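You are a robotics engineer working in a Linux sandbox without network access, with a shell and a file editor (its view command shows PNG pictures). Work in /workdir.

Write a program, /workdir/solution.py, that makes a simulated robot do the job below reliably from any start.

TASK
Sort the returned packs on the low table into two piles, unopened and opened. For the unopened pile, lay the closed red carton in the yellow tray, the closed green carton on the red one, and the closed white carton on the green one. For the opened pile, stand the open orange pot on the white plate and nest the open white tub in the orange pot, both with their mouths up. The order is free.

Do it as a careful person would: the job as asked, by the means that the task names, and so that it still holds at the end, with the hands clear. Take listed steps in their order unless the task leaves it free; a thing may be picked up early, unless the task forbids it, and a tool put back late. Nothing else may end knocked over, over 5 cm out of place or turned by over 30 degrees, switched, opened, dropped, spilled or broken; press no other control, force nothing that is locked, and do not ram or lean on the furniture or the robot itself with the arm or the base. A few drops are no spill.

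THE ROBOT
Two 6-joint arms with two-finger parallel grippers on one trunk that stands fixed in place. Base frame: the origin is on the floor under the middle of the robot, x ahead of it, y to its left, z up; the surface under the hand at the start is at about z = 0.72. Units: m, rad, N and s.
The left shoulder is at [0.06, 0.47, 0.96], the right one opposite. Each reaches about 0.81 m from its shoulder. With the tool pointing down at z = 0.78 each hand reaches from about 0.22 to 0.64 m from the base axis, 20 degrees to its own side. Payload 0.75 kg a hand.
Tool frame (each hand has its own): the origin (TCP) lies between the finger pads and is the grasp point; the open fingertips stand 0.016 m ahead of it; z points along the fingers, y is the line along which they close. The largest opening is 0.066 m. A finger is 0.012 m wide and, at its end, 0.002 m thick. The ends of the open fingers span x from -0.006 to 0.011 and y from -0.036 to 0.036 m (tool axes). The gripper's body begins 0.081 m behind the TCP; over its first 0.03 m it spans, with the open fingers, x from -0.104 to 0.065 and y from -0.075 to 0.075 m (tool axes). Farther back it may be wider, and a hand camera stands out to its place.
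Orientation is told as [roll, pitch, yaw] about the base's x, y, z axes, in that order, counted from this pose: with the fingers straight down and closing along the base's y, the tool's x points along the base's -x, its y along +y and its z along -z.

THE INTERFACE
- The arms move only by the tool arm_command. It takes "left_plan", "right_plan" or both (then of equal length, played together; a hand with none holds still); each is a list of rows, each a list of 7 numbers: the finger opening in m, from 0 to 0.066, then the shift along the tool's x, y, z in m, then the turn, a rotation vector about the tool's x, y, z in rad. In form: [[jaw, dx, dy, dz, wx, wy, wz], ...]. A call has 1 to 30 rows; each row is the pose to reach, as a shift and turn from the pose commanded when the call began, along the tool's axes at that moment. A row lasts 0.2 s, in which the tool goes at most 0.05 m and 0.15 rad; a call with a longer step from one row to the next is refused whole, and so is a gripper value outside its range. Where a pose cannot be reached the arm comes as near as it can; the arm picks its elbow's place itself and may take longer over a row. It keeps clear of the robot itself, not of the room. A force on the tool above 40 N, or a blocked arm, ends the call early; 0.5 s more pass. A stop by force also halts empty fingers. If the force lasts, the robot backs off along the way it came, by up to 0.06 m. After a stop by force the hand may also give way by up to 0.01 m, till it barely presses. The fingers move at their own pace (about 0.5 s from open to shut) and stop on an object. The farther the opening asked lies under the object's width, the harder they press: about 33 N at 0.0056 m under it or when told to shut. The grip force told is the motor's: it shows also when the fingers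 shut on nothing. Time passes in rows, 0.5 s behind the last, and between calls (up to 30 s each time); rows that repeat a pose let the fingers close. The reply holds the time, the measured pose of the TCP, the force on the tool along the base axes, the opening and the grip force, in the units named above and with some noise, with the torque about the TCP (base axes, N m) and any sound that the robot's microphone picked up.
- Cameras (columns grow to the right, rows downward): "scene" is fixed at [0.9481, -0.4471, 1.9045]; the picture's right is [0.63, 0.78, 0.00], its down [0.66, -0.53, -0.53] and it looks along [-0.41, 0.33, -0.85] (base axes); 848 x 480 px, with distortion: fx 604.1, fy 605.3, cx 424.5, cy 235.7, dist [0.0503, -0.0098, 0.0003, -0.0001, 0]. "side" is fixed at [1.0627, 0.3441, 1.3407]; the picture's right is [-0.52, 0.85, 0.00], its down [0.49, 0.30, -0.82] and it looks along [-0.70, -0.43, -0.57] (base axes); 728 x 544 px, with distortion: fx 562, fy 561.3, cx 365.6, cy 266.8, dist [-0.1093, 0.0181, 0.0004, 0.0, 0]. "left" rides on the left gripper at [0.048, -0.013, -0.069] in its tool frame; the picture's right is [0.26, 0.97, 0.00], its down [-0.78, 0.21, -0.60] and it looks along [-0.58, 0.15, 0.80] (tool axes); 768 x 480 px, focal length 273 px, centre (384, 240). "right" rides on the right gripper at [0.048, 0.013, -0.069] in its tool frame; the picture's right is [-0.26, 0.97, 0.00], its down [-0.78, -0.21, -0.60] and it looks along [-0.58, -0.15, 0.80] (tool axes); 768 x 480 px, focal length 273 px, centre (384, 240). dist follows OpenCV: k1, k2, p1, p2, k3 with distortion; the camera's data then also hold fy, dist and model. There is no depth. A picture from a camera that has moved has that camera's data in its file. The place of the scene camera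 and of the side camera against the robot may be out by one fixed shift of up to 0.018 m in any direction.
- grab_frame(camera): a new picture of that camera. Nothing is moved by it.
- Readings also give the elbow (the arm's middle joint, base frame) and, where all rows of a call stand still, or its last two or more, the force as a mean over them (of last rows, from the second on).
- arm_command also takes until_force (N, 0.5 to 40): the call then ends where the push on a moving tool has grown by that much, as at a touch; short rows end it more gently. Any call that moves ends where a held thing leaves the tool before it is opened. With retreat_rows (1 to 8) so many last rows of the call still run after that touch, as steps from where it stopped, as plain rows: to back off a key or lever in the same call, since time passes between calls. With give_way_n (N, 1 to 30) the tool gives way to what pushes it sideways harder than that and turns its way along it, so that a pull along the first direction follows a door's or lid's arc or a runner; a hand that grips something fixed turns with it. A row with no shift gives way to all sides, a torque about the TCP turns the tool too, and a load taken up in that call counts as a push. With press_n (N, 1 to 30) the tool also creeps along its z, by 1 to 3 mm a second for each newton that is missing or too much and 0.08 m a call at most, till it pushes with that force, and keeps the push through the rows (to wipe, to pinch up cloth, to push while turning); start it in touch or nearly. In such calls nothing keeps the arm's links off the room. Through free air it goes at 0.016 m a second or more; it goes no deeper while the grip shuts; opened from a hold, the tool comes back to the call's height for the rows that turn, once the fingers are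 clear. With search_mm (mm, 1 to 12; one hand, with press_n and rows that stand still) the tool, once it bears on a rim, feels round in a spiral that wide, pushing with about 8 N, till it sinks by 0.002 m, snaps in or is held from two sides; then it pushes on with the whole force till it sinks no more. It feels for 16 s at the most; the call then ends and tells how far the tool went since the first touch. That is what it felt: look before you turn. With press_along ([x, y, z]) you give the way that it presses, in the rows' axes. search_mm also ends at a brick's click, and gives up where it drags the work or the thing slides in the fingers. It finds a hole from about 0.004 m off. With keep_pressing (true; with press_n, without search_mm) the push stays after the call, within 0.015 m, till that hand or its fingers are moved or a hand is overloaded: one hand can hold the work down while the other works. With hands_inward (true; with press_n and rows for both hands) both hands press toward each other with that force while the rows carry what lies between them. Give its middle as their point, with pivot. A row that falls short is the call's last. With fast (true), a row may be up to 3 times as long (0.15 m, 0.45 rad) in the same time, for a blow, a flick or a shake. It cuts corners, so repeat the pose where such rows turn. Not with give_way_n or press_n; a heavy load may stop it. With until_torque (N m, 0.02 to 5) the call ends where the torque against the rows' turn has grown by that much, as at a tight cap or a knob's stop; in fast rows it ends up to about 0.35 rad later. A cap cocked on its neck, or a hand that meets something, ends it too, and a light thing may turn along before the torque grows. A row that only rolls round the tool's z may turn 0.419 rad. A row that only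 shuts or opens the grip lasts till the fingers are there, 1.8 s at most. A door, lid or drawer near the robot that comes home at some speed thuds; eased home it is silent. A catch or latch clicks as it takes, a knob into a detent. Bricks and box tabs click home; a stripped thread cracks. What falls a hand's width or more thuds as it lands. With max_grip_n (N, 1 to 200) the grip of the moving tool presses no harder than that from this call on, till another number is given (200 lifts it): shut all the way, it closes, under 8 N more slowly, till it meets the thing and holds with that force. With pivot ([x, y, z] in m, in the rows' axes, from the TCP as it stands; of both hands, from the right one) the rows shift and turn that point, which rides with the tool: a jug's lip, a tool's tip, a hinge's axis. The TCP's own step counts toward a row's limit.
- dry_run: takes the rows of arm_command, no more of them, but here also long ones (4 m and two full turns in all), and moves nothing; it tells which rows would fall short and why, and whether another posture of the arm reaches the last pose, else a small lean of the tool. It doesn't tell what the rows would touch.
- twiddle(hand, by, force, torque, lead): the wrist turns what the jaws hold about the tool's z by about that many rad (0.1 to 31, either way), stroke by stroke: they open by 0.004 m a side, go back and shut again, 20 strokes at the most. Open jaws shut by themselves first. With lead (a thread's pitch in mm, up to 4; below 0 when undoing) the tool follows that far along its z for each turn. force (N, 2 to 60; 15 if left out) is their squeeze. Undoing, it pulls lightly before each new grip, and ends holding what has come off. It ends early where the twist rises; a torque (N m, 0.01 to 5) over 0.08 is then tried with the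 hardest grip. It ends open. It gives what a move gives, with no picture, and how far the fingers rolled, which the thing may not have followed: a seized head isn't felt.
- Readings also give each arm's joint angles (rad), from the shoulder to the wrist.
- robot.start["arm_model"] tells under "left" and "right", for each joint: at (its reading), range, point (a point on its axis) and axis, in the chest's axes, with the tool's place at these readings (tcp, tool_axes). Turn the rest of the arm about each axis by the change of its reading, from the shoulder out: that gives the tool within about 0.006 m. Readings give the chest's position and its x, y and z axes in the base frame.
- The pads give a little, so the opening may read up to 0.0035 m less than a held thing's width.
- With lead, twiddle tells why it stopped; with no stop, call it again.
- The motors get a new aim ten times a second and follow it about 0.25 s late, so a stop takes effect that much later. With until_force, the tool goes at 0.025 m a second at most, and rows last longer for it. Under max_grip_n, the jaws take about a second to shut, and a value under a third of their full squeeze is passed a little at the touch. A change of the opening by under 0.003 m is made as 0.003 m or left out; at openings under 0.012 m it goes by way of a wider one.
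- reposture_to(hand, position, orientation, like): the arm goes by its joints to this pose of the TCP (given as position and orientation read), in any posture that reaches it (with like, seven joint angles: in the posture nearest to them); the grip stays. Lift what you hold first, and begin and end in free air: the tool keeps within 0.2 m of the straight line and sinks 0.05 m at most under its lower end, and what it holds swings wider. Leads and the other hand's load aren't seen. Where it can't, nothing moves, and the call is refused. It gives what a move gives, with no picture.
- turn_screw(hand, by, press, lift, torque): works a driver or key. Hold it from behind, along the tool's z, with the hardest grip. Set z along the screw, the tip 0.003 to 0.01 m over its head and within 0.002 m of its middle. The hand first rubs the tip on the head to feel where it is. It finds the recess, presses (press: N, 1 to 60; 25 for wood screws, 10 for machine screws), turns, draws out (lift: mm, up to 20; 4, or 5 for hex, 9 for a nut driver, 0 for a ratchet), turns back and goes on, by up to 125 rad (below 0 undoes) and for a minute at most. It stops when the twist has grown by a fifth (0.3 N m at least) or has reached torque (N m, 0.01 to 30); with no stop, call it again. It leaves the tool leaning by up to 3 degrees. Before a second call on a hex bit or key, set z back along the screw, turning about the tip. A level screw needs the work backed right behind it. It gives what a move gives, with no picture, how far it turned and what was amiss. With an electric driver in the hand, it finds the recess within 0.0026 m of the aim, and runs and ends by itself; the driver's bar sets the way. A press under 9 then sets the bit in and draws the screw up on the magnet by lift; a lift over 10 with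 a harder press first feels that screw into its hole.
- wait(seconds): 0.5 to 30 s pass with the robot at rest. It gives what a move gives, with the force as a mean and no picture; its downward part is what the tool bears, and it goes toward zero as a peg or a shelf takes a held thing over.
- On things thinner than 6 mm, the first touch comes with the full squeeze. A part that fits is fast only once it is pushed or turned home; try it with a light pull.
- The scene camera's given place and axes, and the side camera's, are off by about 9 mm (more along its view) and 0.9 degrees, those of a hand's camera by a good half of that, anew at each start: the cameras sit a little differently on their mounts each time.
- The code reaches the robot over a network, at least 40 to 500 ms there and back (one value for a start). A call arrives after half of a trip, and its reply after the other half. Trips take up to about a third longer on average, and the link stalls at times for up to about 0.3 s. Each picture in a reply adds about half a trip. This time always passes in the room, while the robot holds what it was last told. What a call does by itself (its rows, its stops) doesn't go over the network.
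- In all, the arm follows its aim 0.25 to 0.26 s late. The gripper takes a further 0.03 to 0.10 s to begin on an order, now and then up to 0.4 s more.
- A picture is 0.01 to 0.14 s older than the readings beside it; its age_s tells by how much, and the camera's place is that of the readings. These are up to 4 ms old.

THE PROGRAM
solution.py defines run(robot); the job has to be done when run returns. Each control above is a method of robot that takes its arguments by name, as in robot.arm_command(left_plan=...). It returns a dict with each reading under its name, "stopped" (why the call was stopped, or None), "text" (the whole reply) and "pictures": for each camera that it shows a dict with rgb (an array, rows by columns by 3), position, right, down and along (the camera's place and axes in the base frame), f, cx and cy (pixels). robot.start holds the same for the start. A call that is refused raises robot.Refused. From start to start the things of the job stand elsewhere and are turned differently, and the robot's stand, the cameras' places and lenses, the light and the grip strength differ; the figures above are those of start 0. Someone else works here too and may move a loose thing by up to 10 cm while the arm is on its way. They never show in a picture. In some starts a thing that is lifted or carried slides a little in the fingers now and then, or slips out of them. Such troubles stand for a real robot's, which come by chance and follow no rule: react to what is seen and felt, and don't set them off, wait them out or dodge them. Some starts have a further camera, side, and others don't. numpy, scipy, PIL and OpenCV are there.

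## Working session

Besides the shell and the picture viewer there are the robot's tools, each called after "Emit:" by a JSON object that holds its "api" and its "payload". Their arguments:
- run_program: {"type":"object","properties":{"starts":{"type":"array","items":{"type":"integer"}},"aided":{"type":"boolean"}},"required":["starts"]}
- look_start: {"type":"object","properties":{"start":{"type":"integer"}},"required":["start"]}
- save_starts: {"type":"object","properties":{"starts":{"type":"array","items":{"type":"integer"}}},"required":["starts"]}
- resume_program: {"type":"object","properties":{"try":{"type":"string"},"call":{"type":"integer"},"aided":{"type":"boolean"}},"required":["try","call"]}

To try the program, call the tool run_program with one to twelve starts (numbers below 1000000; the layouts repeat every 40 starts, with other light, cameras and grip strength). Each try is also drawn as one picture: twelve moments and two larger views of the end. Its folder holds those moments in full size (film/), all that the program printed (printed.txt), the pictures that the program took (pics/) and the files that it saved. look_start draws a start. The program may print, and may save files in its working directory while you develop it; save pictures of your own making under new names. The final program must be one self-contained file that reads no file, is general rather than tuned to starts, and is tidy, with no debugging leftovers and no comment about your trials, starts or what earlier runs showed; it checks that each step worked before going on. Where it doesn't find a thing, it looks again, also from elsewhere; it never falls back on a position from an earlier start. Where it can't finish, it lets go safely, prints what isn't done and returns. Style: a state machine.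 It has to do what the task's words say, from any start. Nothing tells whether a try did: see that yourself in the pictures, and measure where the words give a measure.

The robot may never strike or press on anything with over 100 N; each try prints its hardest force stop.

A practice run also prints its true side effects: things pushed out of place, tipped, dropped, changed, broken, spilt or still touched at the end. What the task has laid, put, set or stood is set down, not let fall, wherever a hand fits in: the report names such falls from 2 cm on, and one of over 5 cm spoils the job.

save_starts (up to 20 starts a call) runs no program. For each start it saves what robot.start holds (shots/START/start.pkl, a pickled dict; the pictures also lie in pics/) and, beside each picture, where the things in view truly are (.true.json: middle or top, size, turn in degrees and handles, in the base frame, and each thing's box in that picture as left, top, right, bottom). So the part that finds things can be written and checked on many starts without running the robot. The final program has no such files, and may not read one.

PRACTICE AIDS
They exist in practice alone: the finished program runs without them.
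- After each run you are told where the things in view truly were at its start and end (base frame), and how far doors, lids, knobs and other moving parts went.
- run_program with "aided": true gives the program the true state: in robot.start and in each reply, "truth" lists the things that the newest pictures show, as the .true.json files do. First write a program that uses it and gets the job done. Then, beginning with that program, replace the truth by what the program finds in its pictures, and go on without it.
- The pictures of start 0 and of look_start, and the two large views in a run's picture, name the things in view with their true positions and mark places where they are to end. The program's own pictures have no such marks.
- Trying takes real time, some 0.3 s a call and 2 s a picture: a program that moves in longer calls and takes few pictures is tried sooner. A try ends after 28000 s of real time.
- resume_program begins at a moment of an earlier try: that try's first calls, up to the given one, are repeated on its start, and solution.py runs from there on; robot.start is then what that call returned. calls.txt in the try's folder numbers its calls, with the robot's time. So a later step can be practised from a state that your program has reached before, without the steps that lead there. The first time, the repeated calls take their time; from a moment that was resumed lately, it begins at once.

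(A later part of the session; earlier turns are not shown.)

```bash
cd /workdir/dev && ls -la . parts && cat build.sh && cat parts/0_head.py parts/1_shapes.py
```

```text
.:
total 212
drwxr-xr-x 3 agent agent  4096 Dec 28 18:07 .
drwxr-xr-x 7 agent agent  4096 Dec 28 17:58 ..
-rwxr-xr-x 1 agent agent   161 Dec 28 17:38 build.sh
-rw-r--r-- 1 agent agent  1337 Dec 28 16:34 col.py
-rw-r--r-- 1 agent agent   619 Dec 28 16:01 common.py
-rw-r--r-- 1 agent agent  1216 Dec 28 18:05 dbg.py
-rw-r--r-- 1 agent agent  1457 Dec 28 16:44 fing0.py
-rw-r--r-- 1 agent agent  3940 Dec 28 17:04 fing1.py
-rw-r--r-- 1 agent agent  2337 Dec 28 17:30 fing2.py
-rw-r--r-- 1 agent agent   381 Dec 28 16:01 mont.py
-rw-r--r-- 1 agent agent  3993 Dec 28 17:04 mounts.pkl
-rw-r--r-- 1 agent agent  3993 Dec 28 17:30 mounts2.pkl
-rw-r--r-- 1 agent agent   446 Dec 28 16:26 mp.py
drwxr-xr-x 2 agent agent  4096 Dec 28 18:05 parts
-rw-r--r-- 1 agent agent 50713 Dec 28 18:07 sol.py
-rw-r--r-- 1 agent agent   496 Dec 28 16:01 summ.py
-rw-r--r-- 1 agent agent  1503 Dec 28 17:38 t1.py
-rw-r--r-- 1 agent agent  1729 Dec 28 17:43 t2.py
-rw-r--r-- 1 agent agent  1446 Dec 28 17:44 t3.py
-rw-r--r-- 1 agent agent  1237 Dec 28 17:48 t4.py
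-rw-r--r-- 1 agent agent   892 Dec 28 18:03 t5.py
-rw-r--r-- 1 agent agent  1098 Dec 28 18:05 t6.py
-rw-r--r-- 1 agent agent   917 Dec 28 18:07 t7.py
-rw-r--r-- 1 agent agent 68862 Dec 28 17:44 views.pkl

parts:
total 68
drwxr-xr-x 2 agent agent  4096 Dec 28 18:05 .
drwxr-xr-x 3 agent agent  4096 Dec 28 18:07 ..
-rw-r--r-- 1 agent agent  2558 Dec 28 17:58 0_head.py
-rw-r--r-- 1 agent agent  7639 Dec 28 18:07 1_shapes.py
-rw-r--r-- 1 agent agent 14364 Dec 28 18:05 2_view.py
-rw-r--r-- 1 agent agent  7418 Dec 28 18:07 3_search.py
-rw-r--r-- 1 agent agent  3376 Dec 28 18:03 4_kin.py
-rw-r--r-- 1 agent agent  5231 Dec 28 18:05 5_arm.py
-rw-r--r-- 1 agent agent 10127 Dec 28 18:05 6_map.py
#!/bin/sh
# build.sh [debug]
cd /workdir/dev; cat parts/[0-8]*.py > sol.py; cp sol.py ../solution.py
[ "$1" = debug ] && cat parts/9*.py >> ../solution.py; true
"""Sort the returned packs into an unopened pile and an opened pile.

The program is a state machine (class Job).  It finds the things by fitting their outlines to
the pictures, plans a grasp that suits both the pick and the place, steers the last centimetres
with the hand's camera, and checks every step before it takes the next one.
"""
import itertools
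from dataclasses import dataclass
from enum import Enum, auto

import cv2
import numpy as np
from scipy.linalg import block_diag
from scipy.optimize import minimize
from scipy.spatial.transform import Rotation

TABLE_Z = 0.72
HANDS = ("left", "right")
SIDE = {"left": 1.0, "right": -1.0}
JAW_OPEN = 0.066


# ---------------------------------------------------------------------------------------------
# Poses (4 x 4 matrices)
# ---------------------------------------------------------------------------------------------

def make_pose(position=(0.0, 0.0, 0.0), rotation=None):
    pose = np.eye(4)
    pose[:3, 3] = position
    if rotation is not None:
        pose[:3, :3] = rotation
    return pose


def turn(vector):
    return Rotation.from_rotvec(vector).as_matrix()


def turn_vector(rotation):
    return Rotation.from_matrix(rotation).as_rotvec()


def upright(x, y, z, yaw=0.0):
    c, s = np.cos(yaw), np.sin(yaw)
    return np.array([[c, -s, 0, x], [s, c, 0, y], [0, 0, 1, z], [0, 0, 0, 1.0]])


def inverse(pose):
    return make_pose(-pose[:3, :3].T @ pose[:3, 3], pose[:3, :3].T)


def apply(pose, points):
    return np.asarray(points) @ pose[:3, :3].T + pose[:3, 3]


def nudged(pose, twist):
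    """The pose shifted by twist[:3] and turned about its own origin by twist[3:]."""
    return make_pose(pose[:3, 3] + twist[:3], turn(twist[3:]) @ pose[:3, :3])


def difference(pose, other):
    """The twist that nudges other onto pose."""
    return np.r_[pose[:3, 3] - other[:3, 3], turn_vector(pose[:3, :3] @ other[:3, :3].T)]


def shifted(pose, shift):
    return make_pose(pose[:3, 3] + shift, pose[:3, :3])


def raised(pose, height):
    return shifted(pose, (0.0, 0.0, height))


def yaw_of(pose):
    return np.arctan2(pose[1, 0] - pose[0, 1], pose[0, 0] + pose[1, 1])


def tilt_of(pose):
    return np.arccos(np.clip(pose[2, 2], -1.0, 1.0))


def apart(pose, other):
    """The level distance between two poses."""
    return np.linalg.norm(pose[:2, 3] - other[:2, 3])


def unit(vectors):
    return vectors / np.maximum(np.linalg.norm(vectors, axis=-1, keepdims=True), 1e-12)


def ramp(value, zero, one):
    return np.clip((value - zero) / (one - zero), 0.0, 1.0)


# ---------------------------------------------------------------------------------------------
# The things.  Each has its origin in the middle of its foot, x along its length and z up.
# edges(eye) gives the points of the edges that face a camera, their directions, and their kinds.
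# ---------------------------------------------------------------------------------------------

OUTLINE, FOOT, CREASE = range(3)


def segment(start, end, kind, count):
    start, end = np.asarray(start, float), np.asarray(end, float)
    steps = (np.arange(count) + 0.75) / (count + 0.5)
    return (start + steps[:, None] * (end - start), np.tile(unit(end - start), (count, 1)),
            np.full(count, kind))


def joined(parts):
    return tuple(np.concatenate(column) for column in zip(*parts))


def circle(count):
    angles = np.arange(count) * 2 * np.pi / count
    return np.c_[np.cos(angles), np.sin(angles), np.zeros(count)]


class Box:
    """A carton or, with a floor, an open tray."""
    is_round = False

    def __init__(self, length, width, height, floor=None, taper=0.0):
        self.length, self.width, self.height = length, width, height
        self.is_open = floor is not None
        self.seat = floor if self.is_open else height
        self.half = np.array([length, width]) / 2
        self.radius = np.linalg.norm(self.half)
        signs = np.array([[1, -1], [1, 1], [-1, 1], [-1, -1]])
        self.top = np.c_[signs * self.half, np.full(4, height)]
        self.foot = np.c_[signs * (self.half - taper), np.zeros(4)]
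        self.hull = np.r_[self.top, self.foot]
        self.normals = np.cross(np.roll(self.top, -1, 0) - self.top, self.top - self.foot)

    def edges(self, eye):
        facing = ((eye - self.top) * self.normals).sum(1) > 0
        from_above = eye[2] > self.height
        parts = []
        for i in range(4):
            j = (i + 1) % 4
            if facing[i] or from_above:
                kind = CREASE if facing[i] and from_above else OUTLINE
                parts.append(segment(self.top[i], self.top[j], kind, 10 + 4 * (i % 2)))
            if facing[i]:
                parts.append(segment(self.foot[i], self.foot[j], FOOT, 10 + 4 * (i % 2)))
            if facing[i] or facing[i - 1]:
                kind = CREASE if facing[i] and facing[i - 1] else OUTLINE
                parts.append(segment(self.foot[i], self.top[i], kind, 7))
        return joined(parts)

    def crossing(self, origins, rays):
        """Where rays enter and leave the footprint, as fractions of their length."""
        safe = np.where(np.abs(rays[:, :2]) < 1e-9, 1e-9, rays[:, :2])
        first, second = (-self.half - origins[:, :2]) / safe, (self.half - origins[:, :2]) / safe
        return np.minimum(first, second).max(1), np.maximum(first, second).min(1)

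    def outside(self, points):
        """The signed level distance of points from the footprint."""
        over = np.abs(points[..., :2]) - self.half
        return np.linalg.norm(np.maximum(over, 0), axis=-1) + np.minimum(over.max(-1), 0)


class Cup:
    """A round, open thing: pot, tub or plate."""
    is_round = True
    is_open = True

    def __init__(self, radius, foot_radius, height, floor):
        self.radius, self.foot_radius, self.height, self.seat = radius, foot_radius, height, floor
        self.top = circle(16) * radius + [0, 0, height]
        self.foot = circle(16) * foot_radius
        self.hull = np.r_[self.top, self.foot]

    def edges(self, eye):
        ring = circle(64)
        along = np.cross([0, 0, 1], ring)
        flare = (self.radius - self.foot_radius) / self.height
        rim = ring * self.radius + [0, 0, self.height]
        if flare > 1:
            return rim, along, np.full(len(rim), OUTLINE)
        reach = self.foot_radius + flare * eye[2]
        facing = ring @ eye > reach
        parts = [(rim, along, np.where(facing, CREASE, OUTLINE)),
                 (ring[facing] * self.foot_radius, along[facing], np.full(facing.sum(), FOOT))]
        if 0 < facing.sum() < len(ring):
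            bearing, spread = np.arctan2(eye[1], eye[0]), np.arccos(reach / np.hypot(*eye[:2]))
            for angle in (bearing - spread, bearing + spread):
                out = np.array([np.cos(angle), np.sin(angle), 0.0])
                parts.append(segment(out * self.foot_radius,
                                     out * self.radius + [0, 0, self.height], OUTLINE, 12))
        return joined(parts)

    def crossing(self, origins, rays):
        a = np.maximum((rays[:, :2] ** 2).sum(1), 1e-12)
        b = (rays[:, :2] * origins[:, :2]).sum(1)
        square = b * b - a * ((origins[:, :2] ** 2).sum(1) - self.radius ** 2)
        root = np.sign(square) * np.sqrt(np.abs(square))
        return (-b - root) / a, (-b + root) / a

    def outside(self, points):
        return np.linalg.norm(points[..., :2], axis=-1) - self.radius


SHAPES = {
    "tray": Box(0.199, 0.139, 0.045, floor=0.003, taper=0.003),
    "pot": Cup(0.0495, 0.0450, 0.060, floor=0.004),
    "red": Box(0.090, 0.045, 0.030),
    "green": Box(0.070, 0.050, 0.040),
    "plate": Cup(0.0996, 0.060, 0.020, floor=0.006),
    "tub": Cup(0.0436, 0.0403, 0.070, floor=0.030),
    "white": Box(0.080, 0.040, 0.060),
}

# The cordless drill that stands on the table, as boxes (x from, x to, half width, z from, z to):
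# its bulk, and its purple parts, and the dark ones that may hide them.
DRILL_BULK = [(-0.070, 0.050, 0.039, 0.0, 0.080), (-0.065, 0.012, 0.022, 0.080, 0.180),
              (-0.127, 0.070, 0.034, 0.173, 0.245), (-0.075, 0.015, 0.025, 0.245, 0.258),
              (0.070, 0.155, 0.020, 0.190, 0.230)]
DRILL_PURPLE = [(-0.060, 0.042, 0.034, 0.052, 0.074), (-0.032, -0.008, 0.017, 0.074, 0.175),
                (-0.082, 0.030, 0.029, 0.183, 0.238), (-0.065, 0.010, 0.018, 0.238, 0.255)]
DRILL_BLACK = [(-0.125, -0.082, 0.026, 0.175, 0.238), (-0.060, -0.032, 0.017, 0.080, 0.175),
               (0.030, 0.085, 0.020, 0.190, 0.230)]


def spread(level, height, tilt, yaw):
    """A covariance of the six twist components."""
    return np.diag(np.array([level, level, height, tilt, tilt, yaw]) ** 2)


@dataclass
class Thing:
    name: str
    shape: object
    pose: np.ndarray

    def at(self, pose):
        return Thing(self.name, self.shape, pose)

    def distance(self, points):
        """How far points are from the thing; the tray counts by its walls alone."""
        local = apply(inverse(self.pose), points)
        level, above = self.shape.outside(local), local[..., 2] - self.shape.height
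        if self.name == "tray":
            level = np.maximum(level, -0.006 - level)
        return np.hypot(np.maximum(level, 0), np.maximum(above, 0)) + np.minimum(np.maximum(level, above), 0)

    @property
    def seat(self):
        """The height at which another thing rests in or on this one."""
        return self.pose[2, 3] + self.shape.seat

    def hides(self, points, eye):
        """Which of the points the thing hides from the eye."""
        shape, local = self.shape, inverse(self.pose)
        origins = apply(local, points)
        rays = apply(local, eye) - origins
        enter, leave = shape.crossing(origins, rays)
        z_enter = origins[:, 2] + np.maximum(enter, 0) * rays[:, 2]
        z_leave = origins[:, 2] + np.minimum(leave, 1) * rays[:, 2]
        hidden = ((leave > np.maximum(enter, 0)) & (enter < 1) & (np.maximum(z_enter, z_leave) > 0)
                  & (np.minimum(z_enter, z_leave) < shape.height - 0.001))
        if shape.is_open:
            within = (enter < 0) & (origins[:, 2] > 0)
            hidden &= ~within | (z_leave < shape.height)
        return hidden
```

```bash
cd /workdir/dev && cat parts/2_view.py parts/3_search.py
```

```text
# ---------------------------------------------------------------------------------------------
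# Pictures
# ---------------------------------------------------------------------------------------------

# Hue in degrees (zero, one, one, zero) and saturation (zero, one) of the coloured things.
COLOURS = {
    "red": ((-22, -12, 7, 13), (0.42, 0.58)),
    "pot": ((4, 11, 27, 33), (0.55, 0.72)),
    "tray": ((27, 33, 56, 64), (0.52, 0.68)),
    "green": ((88, 106, 155, 170), (0.30, 0.46)),
    "drill": ((-95, -80, -35, -22), (0.18, 0.30)),
}

# Corners of a finger in tool axes, y counted outward from its gripping face.
FINGER_EDGES = np.array([[[8.9, 0.0, 14.6], [-1.3, -0.1, 14.2]],
                         [[8.2, 2.1, 14.6], [15.7, 17.9, -22.0]],
                         [[-1.3, -0.1, 14.2], [-24.8, 6.4, -50.0]]]) / 1000
FINGER_BODY = np.r_[FINGER_EDGES.reshape(-1, 3),
                    np.array([[17.0, 50.0, -32.0], [17.0, 58.0, -55.0], [-25.0, 58.0, -75.0],
                              [-25.0, 0.0, -75.0], [16.0, 0.0, -22.0]]) / 1000]


def finger_points(points, side, gap):
    return (points + [0, gap / 2, 0]) * [1, side, 1]


def camera_pose(picture):
    axes = np.array([picture["right"], picture["down"], picture["along"]], float).T
    return make_pose(picture["position"], Rotation.from_matrix(axes).as_matrix())


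def sample(image, pixels):
    """The image's values at a 2-D array of pixel places."""
    grid = np.ascontiguousarray(pixels, np.float32)
    return cv2.remap(image, grid, None, cv2.INTER_LINEAR, borderMode=cv2.BORDER_REPLICATE)


class View:
    """A picture.  Its camera sits at mount on a carrier: the tool, or a point of the room."""

    def __init__(self, picture, carrier, mount, gap=None):
        self.rgb = np.asarray(picture["rgb"], np.float32)[..., :3]
        self.carrier, self.mount, self.gap = carrier, mount, gap
        self.focal = np.array([picture["f"], picture.get("fy", picture["f"])])
        self.centre = np.array([picture["cx"], picture["cy"]]) - 0.5
        self.radial = np.asarray(picture.get("dist", (0.0, 0.0)))[:2]
        self.size = np.array(self.rgb.shape[1::-1])
        self.layers = {}

    @property
    def pose(self):
        return self.carrier @ self.mount

    def pixels(self, local):
        """Where points given in the camera's axes show; those behind it land far outside."""
        flat = local[..., :2] / np.maximum(local[..., 2:], 1e-3)
        square = np.minimum((flat ** 2).sum(-1, keepdims=True), 1.5)
        flat = flat * (1 + self.radial[0] * square + self.radial[1] * square ** 2)
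        return np.clip(flat * self.focal + self.centre, -2e4, 2e4)

    def project(self, points):
        return self.pixels(apply(inverse(self.pose), points))

    def on_level(self, pixels, z):
        """Where the rays of pixels meet the level z."""
        flat = (pixels - self.centre) / self.focal
        square = (flat ** 2).sum(-1, keepdims=True)
        flat = flat / (1 + self.radial[0] * square + self.radial[1] * square ** 2)
        pose = self.pose
        rays = np.c_[flat, np.ones(len(flat))] @ pose[:3, :3].T
        return pose[:3, 3] + rays * (z - pose[2, 3]) / np.minimum(rays[:, 2:], -1e-3)

    def layer(self, key, make):
        if key not in self.layers:
            self.layers[key] = np.asarray(make(), np.float32)
        return self.layers[key]

    def tones(self, blur):
        """Brightness and two colour contrasts, on a scale where shade counts little."""
        def make():
            logs = np.log(cv2.GaussianBlur(self.rgb, (0, 0), blur) + 12)
            return cv2.transform(logs, np.array([[0.3, 0.5, 0.2], [1.5, -1.5, 0], [0.5, 0.5, -1]]))
        return self.layer(("tones", blur), make)

    def grain(self, blur):
        """The edges' directions (as doubled angles) and strength, smeared over blur pixels."""
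        def sharp():
            dx, dy = (cv2.Sobel(self.tones(0.8), cv2.CV_32F, *order) / 8 for order in ((1, 0), (0, 1)))
            xx, yy, xy = (dx * dx).sum(2), (dy * dy).sum(2), (dx * dy).sum(2)
            return np.dstack([xx - yy, 2 * xy]) / (xx + yy + 0.06 ** 2)[..., None]
        return self.layer(("grain", blur), lambda: cv2.GaussianBlur(
            self.layer("grain", sharp), (0, 0), blur) * np.hypot(1, blur / 1.5))

    def likeness(self, name):
        """For each pixel, from 0 to 1, how well it has the thing's colour."""
        hue, saturation, value = cv2.split(self.layer("hsv", lambda: cv2.cvtColor(
            cv2.GaussianBlur(self.rgb, (0, 0), 0.8) / 255, cv2.COLOR_RGB2HSV)))

        def coloured():
            (a, b, c, d), vivid = COLOURS[name]
            signed = np.where(hue > 220, hue - 360, hue)
            return (ramp(signed, a, b) * ramp(signed, d, c) * ramp(saturation, *vivid)
                    * ramp(value, 0.05, 0.12))

        def white():
            usual = np.median(value[::4, ::4][value[::4, ::4] > 0.15])
            return ramp(saturation, 0.40, 0.26) * ramp(value, 0.7 * usual, min(1.6 * usual, 0.95))

        if name == "finger":
            return self.layer(name, lambda: ramp(value, 0.36, 0.16) * ramp(saturation, 0.7, 0.4))
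        return self.layer(name, coloured) if name in COLOURS else self.layer("white", white)

    def clear(self):
        """1 where the picture shows the room, 0 on the hand's own fingers and at the border."""
        def make():
            mask = np.zeros(self.rgb.shape[:2], np.uint8)
            mask[1:-1, 1:-1] = 1
            for side in (-1, 1) if self.gap is not None else ():
                local = apply(inverse(self.mount), finger_points(FINGER_BODY, side, self.gap))
                cv2.fillConvexPoly(mask, cv2.convexHull(self.pixels(local).astype(np.int32)), 0)
            return cv2.erode(mask, np.ones((7, 7), np.uint8))
        return self.layer("clear", make)

    def shows(self, pixels):
        return sample(self.clear(), pixels) > 0.5


@dataclass
class Outline:
    """The edges of a thing as a view should show them."""
    points: np.ndarray
    pixels: np.ndarray
    normals: np.ndarray
    kinds: np.ndarray
    share: float


def projected_edges(view, points, directions, middle):
    """The pixels of edge points, and the edges' normals in the picture, pointing outward."""
    pixels = view.project(points)
    normals = unit(view.project(points + 1e-4 * directions) - pixels) @ [[0, 1], [-1, 0]]
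    outward = view.project(points + 1e-3 * (points - middle)) - pixels
    return pixels, normals * np.where((normals * outward).sum(1, keepdims=True) < 0, -1, 1)


def outline_of(view, thing, others):
    shape, pose, eye = thing.shape, thing.pose, view.pose[:3, 3]
    points, directions, kinds = shape.edges(apply(inverse(pose), eye))
    points = apply(pose, points)
    pixels, normals = projected_edges(view, points, directions @ pose[:3, :3].T,
                                      apply(pose, [0, 0, 0.8 * shape.height]))
    seen = view.shows(pixels[None])[0]
    for other in others:
        if other.name != thing.name:
            seen &= ~other.hides(points, eye)
    return Outline(points[seen], pixels[seen], normals[seen], kinds[seen], seen.mean())


def edge_evidence(view, name, outline, reach):
    """Offsets up to reach pixels along each normal, and how much each looks like the edge."""
    step = max(0.5, reach / 10)
    count = int(np.ceil(reach / step))
    offsets = np.arange(-count - 6, count + 7) * step
    places = outline.pixels[:, None] + offsets[:, None] * outline.normals[:, None]
    tones = sample(view.tones(0.8 if step < 1.2 else 1.6), places)
    likeness = sample(view.likeness(name), places)

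    def at(values, shift):
        return values[:, 6 + shift:len(offsets) - 6 + shift]

    change = at(tones, -2) - at(tones, 2)
    contrast = np.linalg.norm(change, axis=-1)
    inner = np.maximum(at(likeness, -3), at(likeness, -6))
    outer = np.minimum(at(likeness, 3), at(likeness, 6))
    if name in COLOURS or name == "finger":
        border = 0.25 * (1 - outer) + 0.75 * np.clip(inner - outer, 0, 1)
        crease = 0.15 + 0.6 * np.maximum(inner, outer)
    else:
        border = crease = np.where(change[..., 0] > 0, 0.55 + 0.45 * inner, 0.3)
    evidence = np.where(outline.kinds[:, None] == CREASE, crease, border)
    evidence = evidence * contrast ** 2 / (contrast ** 2 + 0.12 ** 2)
    visible = view.shows(places)
    return offsets[6:-6], evidence * at(visible, 0), contrast


def find_edges(view, name, outline, reach):
    """For each point, the offset in pixels to the likeliest edge nearby, and its weight."""
    offsets, evidence, contrast = edge_evidence(view, name, outline, reach)
    before, here, after = contrast[:, :-2], contrast[:, 1:-1], contrast[:, 2:]
    peaks = evidence[:, 1:-1] * ((here >= before) & (here > after))
    choice = peaks * np.sqrt(here) * np.exp(-0.5 * (offsets[1:-1] / (0.7 * reach)) ** 2)
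    best = np.arange(len(choice)), choice.argmax(1)
    bend = np.minimum(before[best] - 2 * here[best] + after[best], -1e-6)
    fraction = np.clip(0.5 * (before[best] - after[best]) / bend, -0.5, 0.5)
    return offsets[1:-1][best[1]] + fraction * (offsets[1] - offsets[0]), peaks[best]


def pixel_gradients(view, outline):
    """By how many pixels each edge moves along its normal for each metre that its point moves."""
    pose = view.pose
    local = apply(inverse(pose), outline.points)
    scaled = outline.normals * view.focal / local[:, 2:]
    return np.c_[scaled, -(scaled * local[:, :2]).sum(1) / local[:, 2]] @ pose[:3, :3].T


def twist_rows(gradients, points, origin):
    return np.c_[gradients, np.cross(points - origin, gradients)]


def fit(view, things, priors, doubt, others, reaches, held=None):
    """Fit the view's carrier and the things together to the picture's edges.

    priors are the poses known beforehand (the carrier's, then the things'), doubt is their joint
    covariance.  The pose of the thing named held is in the carrier's axes.  The others only hide
    things.  Leaves the view at the fitted pose; returns the fitted things and the new doubt.
    """
    states = [view.carrier] + [thing.pose for thing in things]
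    normal = stiffness = np.linalg.inv(doubt)
    for reach in reaches:
        placed = [thing.at(view.carrier @ state if thing.name == held else state)
                  for thing, state in zip(things, states[1:])]
        blocks = []
        for index, thing in enumerate(placed, 1):
            outline = outline_of(view, thing, placed + list(others))
            if len(outline.points) < 6:
                continue
            offsets, weights = find_edges(view, thing.name, outline, reach)
            gradients = pixel_gradients(view, outline)
            rows = np.zeros((len(offsets), len(stiffness)))
            own = twist_rows(gradients, outline.points, thing.pose[:3, 3])
            if thing.name == held:
                own = own @ np.kron(np.eye(2), view.carrier[:3, :3])
            else:
                rows[:, :6] = -twist_rows(gradients, outline.points, view.carrier[:3, 3])
            rows[:, 6 * index:6 * index + 6] = own
            noise = np.hypot(reach / 4, 0.0005 * np.linalg.norm(gradients, axis=1))
            blocks.append((rows / noise[:, None], offsets / noise,
                           weights * np.where(outline.kinds == OUTLINE, 0.25, 0.12)))
        if not blocks:
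            break
        drift = np.concatenate([difference(*pair) for pair in zip(states, priors)])
        change, normal = robust_step(*joined(blocks), stiffness, drift)
        states = [nudged(state, twist) for state, twist in zip(states, change.reshape(-1, 6))]
        view.carrier = states[0]
    return [thing.at(state) for thing, state in zip(things, states[1:])], np.linalg.inv(normal)


def robust_step(rows, offsets, weights, stiffness, drift):
    """A least-squares step with a prior, in which stray edges lose their say."""
    change = np.zeros(len(stiffness))
    for scale in (4.0, 2.5, 1.5, 1.2):
        trust = weights / (1 + ((offsets - rows @ change) / scale) ** 2) ** 1.5
        normal = rows.T @ (rows * trust[:, None]) + stiffness
        change = np.linalg.solve(normal, rows.T @ (trust * offsets) - stiffness @ drift)
    return change, normal


def support(view, thing, others):
    """How well the picture bears out a thing's edges (0 to 1), and the share of them in view."""
    outline = outline_of(view, thing, others)
    if len(outline.points) < 6:
        return 0.0, 0.0
    offsets, weights = find_edges(view, thing.name, outline, 3)
    slack = np.hypot(1.2, 0.0007 * np.linalg.norm(pixel_gradients(view, outline), axis=1))
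    agreement = ramp(weights, 0.03, 0.3) * np.exp(-0.5 * (offsets / slack) ** 2)
    return np.average(agreement, weights=np.where(outline.kinds == OUTLINE, 1.0, 0.4)), outline.share


def calibrate_mount(shots, mount):
    """Find where a hand's camera truly sits from pictures of its fingers at several openings."""
    views = [(View(picture, np.eye(4), mount), gap) for picture, gap in shots]
    stiffness = np.linalg.inv(spread(0.004, 0.004, 0.007, 0.007))

    def descend(found, reaches):
        for reach in reaches:
            blocks = []
            for (view, gap), side in itertools.product(views, (-1, 1)):
                view.mount = found
                points, directions, kinds = joined(
                    [segment(*finger_points(ends, side, gap), OUTLINE, count)
                     for ends, count in zip(FINGER_EDGES, (8, 20, 20))])
                middle = finger_points(np.array([0.003, 0.004, -0.005]), side, gap)
                outline = Outline(points, *projected_edges(view, points, directions, middle), kinds, 1.0)
                rows = -twist_rows(pixel_gradients(view, outline), points, found[:3, 3])
                blocks.append((rows, *find_edges(view, "finger", outline, reach)))
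            rows, offsets, weights = joined(blocks)
            change, _ = robust_step(rows * 4 / reach, offsets * 4 / reach, 0.5 * weights,
                                    stiffness, difference(found, mount))
            found = nudged(found, change)
        return np.mean(weights * (np.abs(offsets) < 1)), found

    shifts = np.r_[np.zeros((1, 3)), 0.006 * np.eye(3), -0.006 * np.eye(3)]
    tries = [descend(shifted(mount, shift), (30, 20, 12, 6, 3, 2)) for shift in shifts]
    return max(tries, key=lambda attempt: attempt[0])[1]


# ---------------------------------------------------------------------------------------------
# Finding things
# ---------------------------------------------------------------------------------------------

WORKSPACE = np.array([[0.18, -0.62], [0.84, 0.62]])
SURE = 0.56


def grid(low, high, step):
    axes = [np.arange(a, b + 1e-9, step) for a, b in zip(low, high)]
    return np.stack(np.meshgrid(*axes, indexing="ij"), -1).reshape(-1, len(axes))


def core(shape):
    """Points well within a thing's outline, most of them on its top."""
    top = np.r_[shape.top, (shape.top + np.roll(shape.top, 1, 0)) / 2][::1 + shape.is_round]
    return np.r_[top * [0.85, 0.85, 1], top * [0.55, 0.55, 1], top * [0.8, 0.8, 0.5]]


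def colour_share(view, thing, others):
    """How much of what shows of the thing has its colour."""
    points = apply(thing.pose, core(thing.shape))
    pixels = view.project(points)[None]
    seen = view.shows(pixels)[0]
    for other in others:
        if other.name != thing.name:
            seen &= ~other.hides(points, view.pose[:3, 3])
    return sample(view.likeness(thing.name), pixels)[0][seen].mean() if seen.any() else 0.0


def sweep(view, name, shape, others, places):
    """Rough scores of the thing's outline at each of some neighbouring places and at each yaw."""
    middle, eye = places.mean(0), view.pose[:3, 3]
    shifts = (places - middle)[:, None]
    scale = view.focal[0] / np.linalg.norm(middle + [0, 0, shape.height] - eye)
    grain = view.grain(1.5 * 2 ** np.clip(np.round(np.log2(0.002 * scale)), 0, 2))
    turns = 1 if shape.is_round else int(np.pi * shape.radius / 0.009)
    found = []
    for yaw in np.arange(turns) * np.pi / turns:
        pose = upright(*middle, yaw)
        points, directions, kinds = shape.edges(apply(inverse(pose), eye))
        points, directions = apply(pose, points[::2]), directions[::2] @ pose[:3, :3].T
        _, normals = projected_edges(view, points, directions, middle + [0, 0, 0.8 * shape.height])
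        pixels = view.project(points + shifts)
        seen = view.shows(pixels)
        for other in others:
            seen &= ~other.hides((points + shifts).reshape(-1, 3), eye).reshape(seen.shape)
        doubled = np.c_[normals[:, 0] ** 2 - normals[:, 1] ** 2, 2 * normals[:, 0] * normals[:, 1]]
        edges = np.minimum((sample(grain, pixels) * doubled).sum(-1), 0.7)
        border = kinds[::2] != CREASE
        step = max(3.0, 0.006 * scale) * normals[border]
        inner, outer = (sample(view.likeness(name), pixels[:, border] + way * step) for way in (-1, 1))
        scores = (np.where(seen, edges, 0.15).mean(1)
                  + np.where(seen[:, border], inner - outer, 0.1).mean(1) * (0.8 if name in COLOURS else 0.3))
        found.append((scores.max(), upright(*places[scores.argmax()], yaw)))
    return found


def search(view, name, shape, others, z, area=WORKSPACE, lean=0.01):
    """Look for a thing whose foot is at height z.  Returns its support and the thing, or None."""
    places = grid(*area, 0.006)
    places = np.c_[places, np.full(len(places), z)]
    slim = -shape.outside(np.zeros(3))
    for other in others:
        if abs(other.pose[2, 3] - z) < 0.002:
            places = places[other.shape.outside(apply(inverse(other.pose), places)) > slim - 0.02]
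    if len(places):
        pixels = view.project(places[:, None] + circle(10) * 0.8 * slim + [0, 0, shape.height])
        tint = (sample(view.likeness(name), pixels) * view.shows(pixels)).mean(1)
        places = places[tint > max(0.12, (0.25 if name == "tub" else 0.5) * tint.max())]
    tiles = np.floor((places[:, :2] - area[0]) / 0.09) @ [1, 100]
    eye, rough = view.pose[:3, 3], []
    for tile in np.unique(tiles):
        here = places[tiles == tile]
        probes = (here[::7, None] + circle(6) * shape.radius).reshape(-1, 3)
        rough += sweep(view, name, shape, [o for o in others if o.hides(probes, eye).any()], here)
    doubt = block_diag(spread(1e-5, 1e-5, 1e-5, 1e-5), spread(0.01, 0.004, lean, 0.1))
    best = (0.0, 0.0, None)
    for score, pose in sorted(rough, key=lambda entry: -entry[0])[:5]:
        (thing,), _ = fit(view, [Thing(name, shape, pose)], [view.carrier, pose], doubt, others,
                          (10, 6, 4, 3, 2))
        borne, share = support(view, thing, others)
        borne *= ramp(share, 0.15, 0.4) * ramp(colour_share(view, thing, others), 0.02, 0.12)
        if borne + score > best[0]:
            best = (borne + score, borne, thing)
    if best[1] < SURE:
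        return None
    pose = best[2].pose
    top = view.on_level(view.project(apply(pose, [[0, 0, shape.height]])), z + shape.height)[0]
    return best[1], Thing(name, shape, upright(*top[:2], z, yaw_of(pose)))


def box_corners(box):
    x_from, x_to, half, z_from, z_to = box
    return np.array(list(itertools.product((x_from, x_to), (-half, half), (z_from, z_to))))


def drill_match(view, pose, corners):
    """The purple that the drill would cover at a pose, and all purple shown or expected."""
    purple = view.layer("purple", lambda: (view.likeness("drill") * view.clear())[::2, ::2])
    clear = view.layer("half clear", lambda: view.clear()[::2, ::2])
    local = apply(inverse(view.pose) @ pose, corners)
    if local[..., 2].min() < 0.03:
        return 0.0, cv2.sumElems(purple)[0]
    mask, pixels = np.zeros(purple.shape, np.uint8), (view.pixels(local) * 4).astype(np.int32)
    for index in np.argsort(-np.linalg.norm(local.mean(1), axis=1)):
        cv2.fillConvexPoly(mask, cv2.convexHull(pixels[index]), int(index < len(DRILL_PURPLE)), shift=3)
    both, shown = (cv2.mean(layer, mask)[0] * cv2.countNonZero(mask) for layer in (purple, clear))
    return both, cv2.sumElems(purple)[0] + 0.7 * (shown - both)


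def find_drill(views):
    """The pose at which the drill best explains the purple in the views, or None."""
    corners = np.array([box_corners(box) for box in DRILL_PURPLE + DRILL_BLACK])
    middles = corners.mean(1, keepdims=True)
    probes = (middles + 0.6 * (corners - middles))[:len(DRILL_PURPLE)].reshape(-1, 3)
    places = grid(WORKSPACE[0] - 0.05, WORKSPACE[1] + 0.05, 0.015)
    shifts = np.c_[places, np.full(len(places), TABLE_Z)][:, None]

    def misfit(place):
        pose = upright(*place[:2], TABLE_Z, place[2])
        both, either = np.transpose([drill_match(view, pose, corners) for view in views])
        return 1 - (both / np.sqrt(either + 100)).sum() / (either / np.sqrt(either + 100) + 1).sum()

    def refined(seed):
        simplex = seed + np.r_[np.zeros((1, 3)), np.diag([0.012, 0.012, 0.2])]
        return minimize(misfit, seed, method="Nelder-Mead", options={"initial_simplex": simplex, "maxfev": 70})

    seeds = []
    for yaw in np.arange(12) * np.pi / 6:
        scores = 0.0
        for view in views:
            pixels = view.project(apply(upright(0, 0, 0, yaw), probes) + shifts)
            scores = scores + (sample(view.likeness("drill"), pixels) * view.shows(pixels)).mean(1)
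        seeds.append(np.r_[places[scores.argmax()], yaw])
    results = sorted(map(refined, sorted(seeds, key=misfit)[:5]), key=lambda result: result.fun)
    place = results[0].x
    reversed_place = place + [-0.04 * np.cos(place[2]), -0.04 * np.sin(place[2]), np.pi]
    best = min(refined(place), refined(reversed_place), key=lambda result: result.fun)
    return upright(*best.x[:2], TABLE_Z, best.x[2]) if best.fun < 0.75 else None
```

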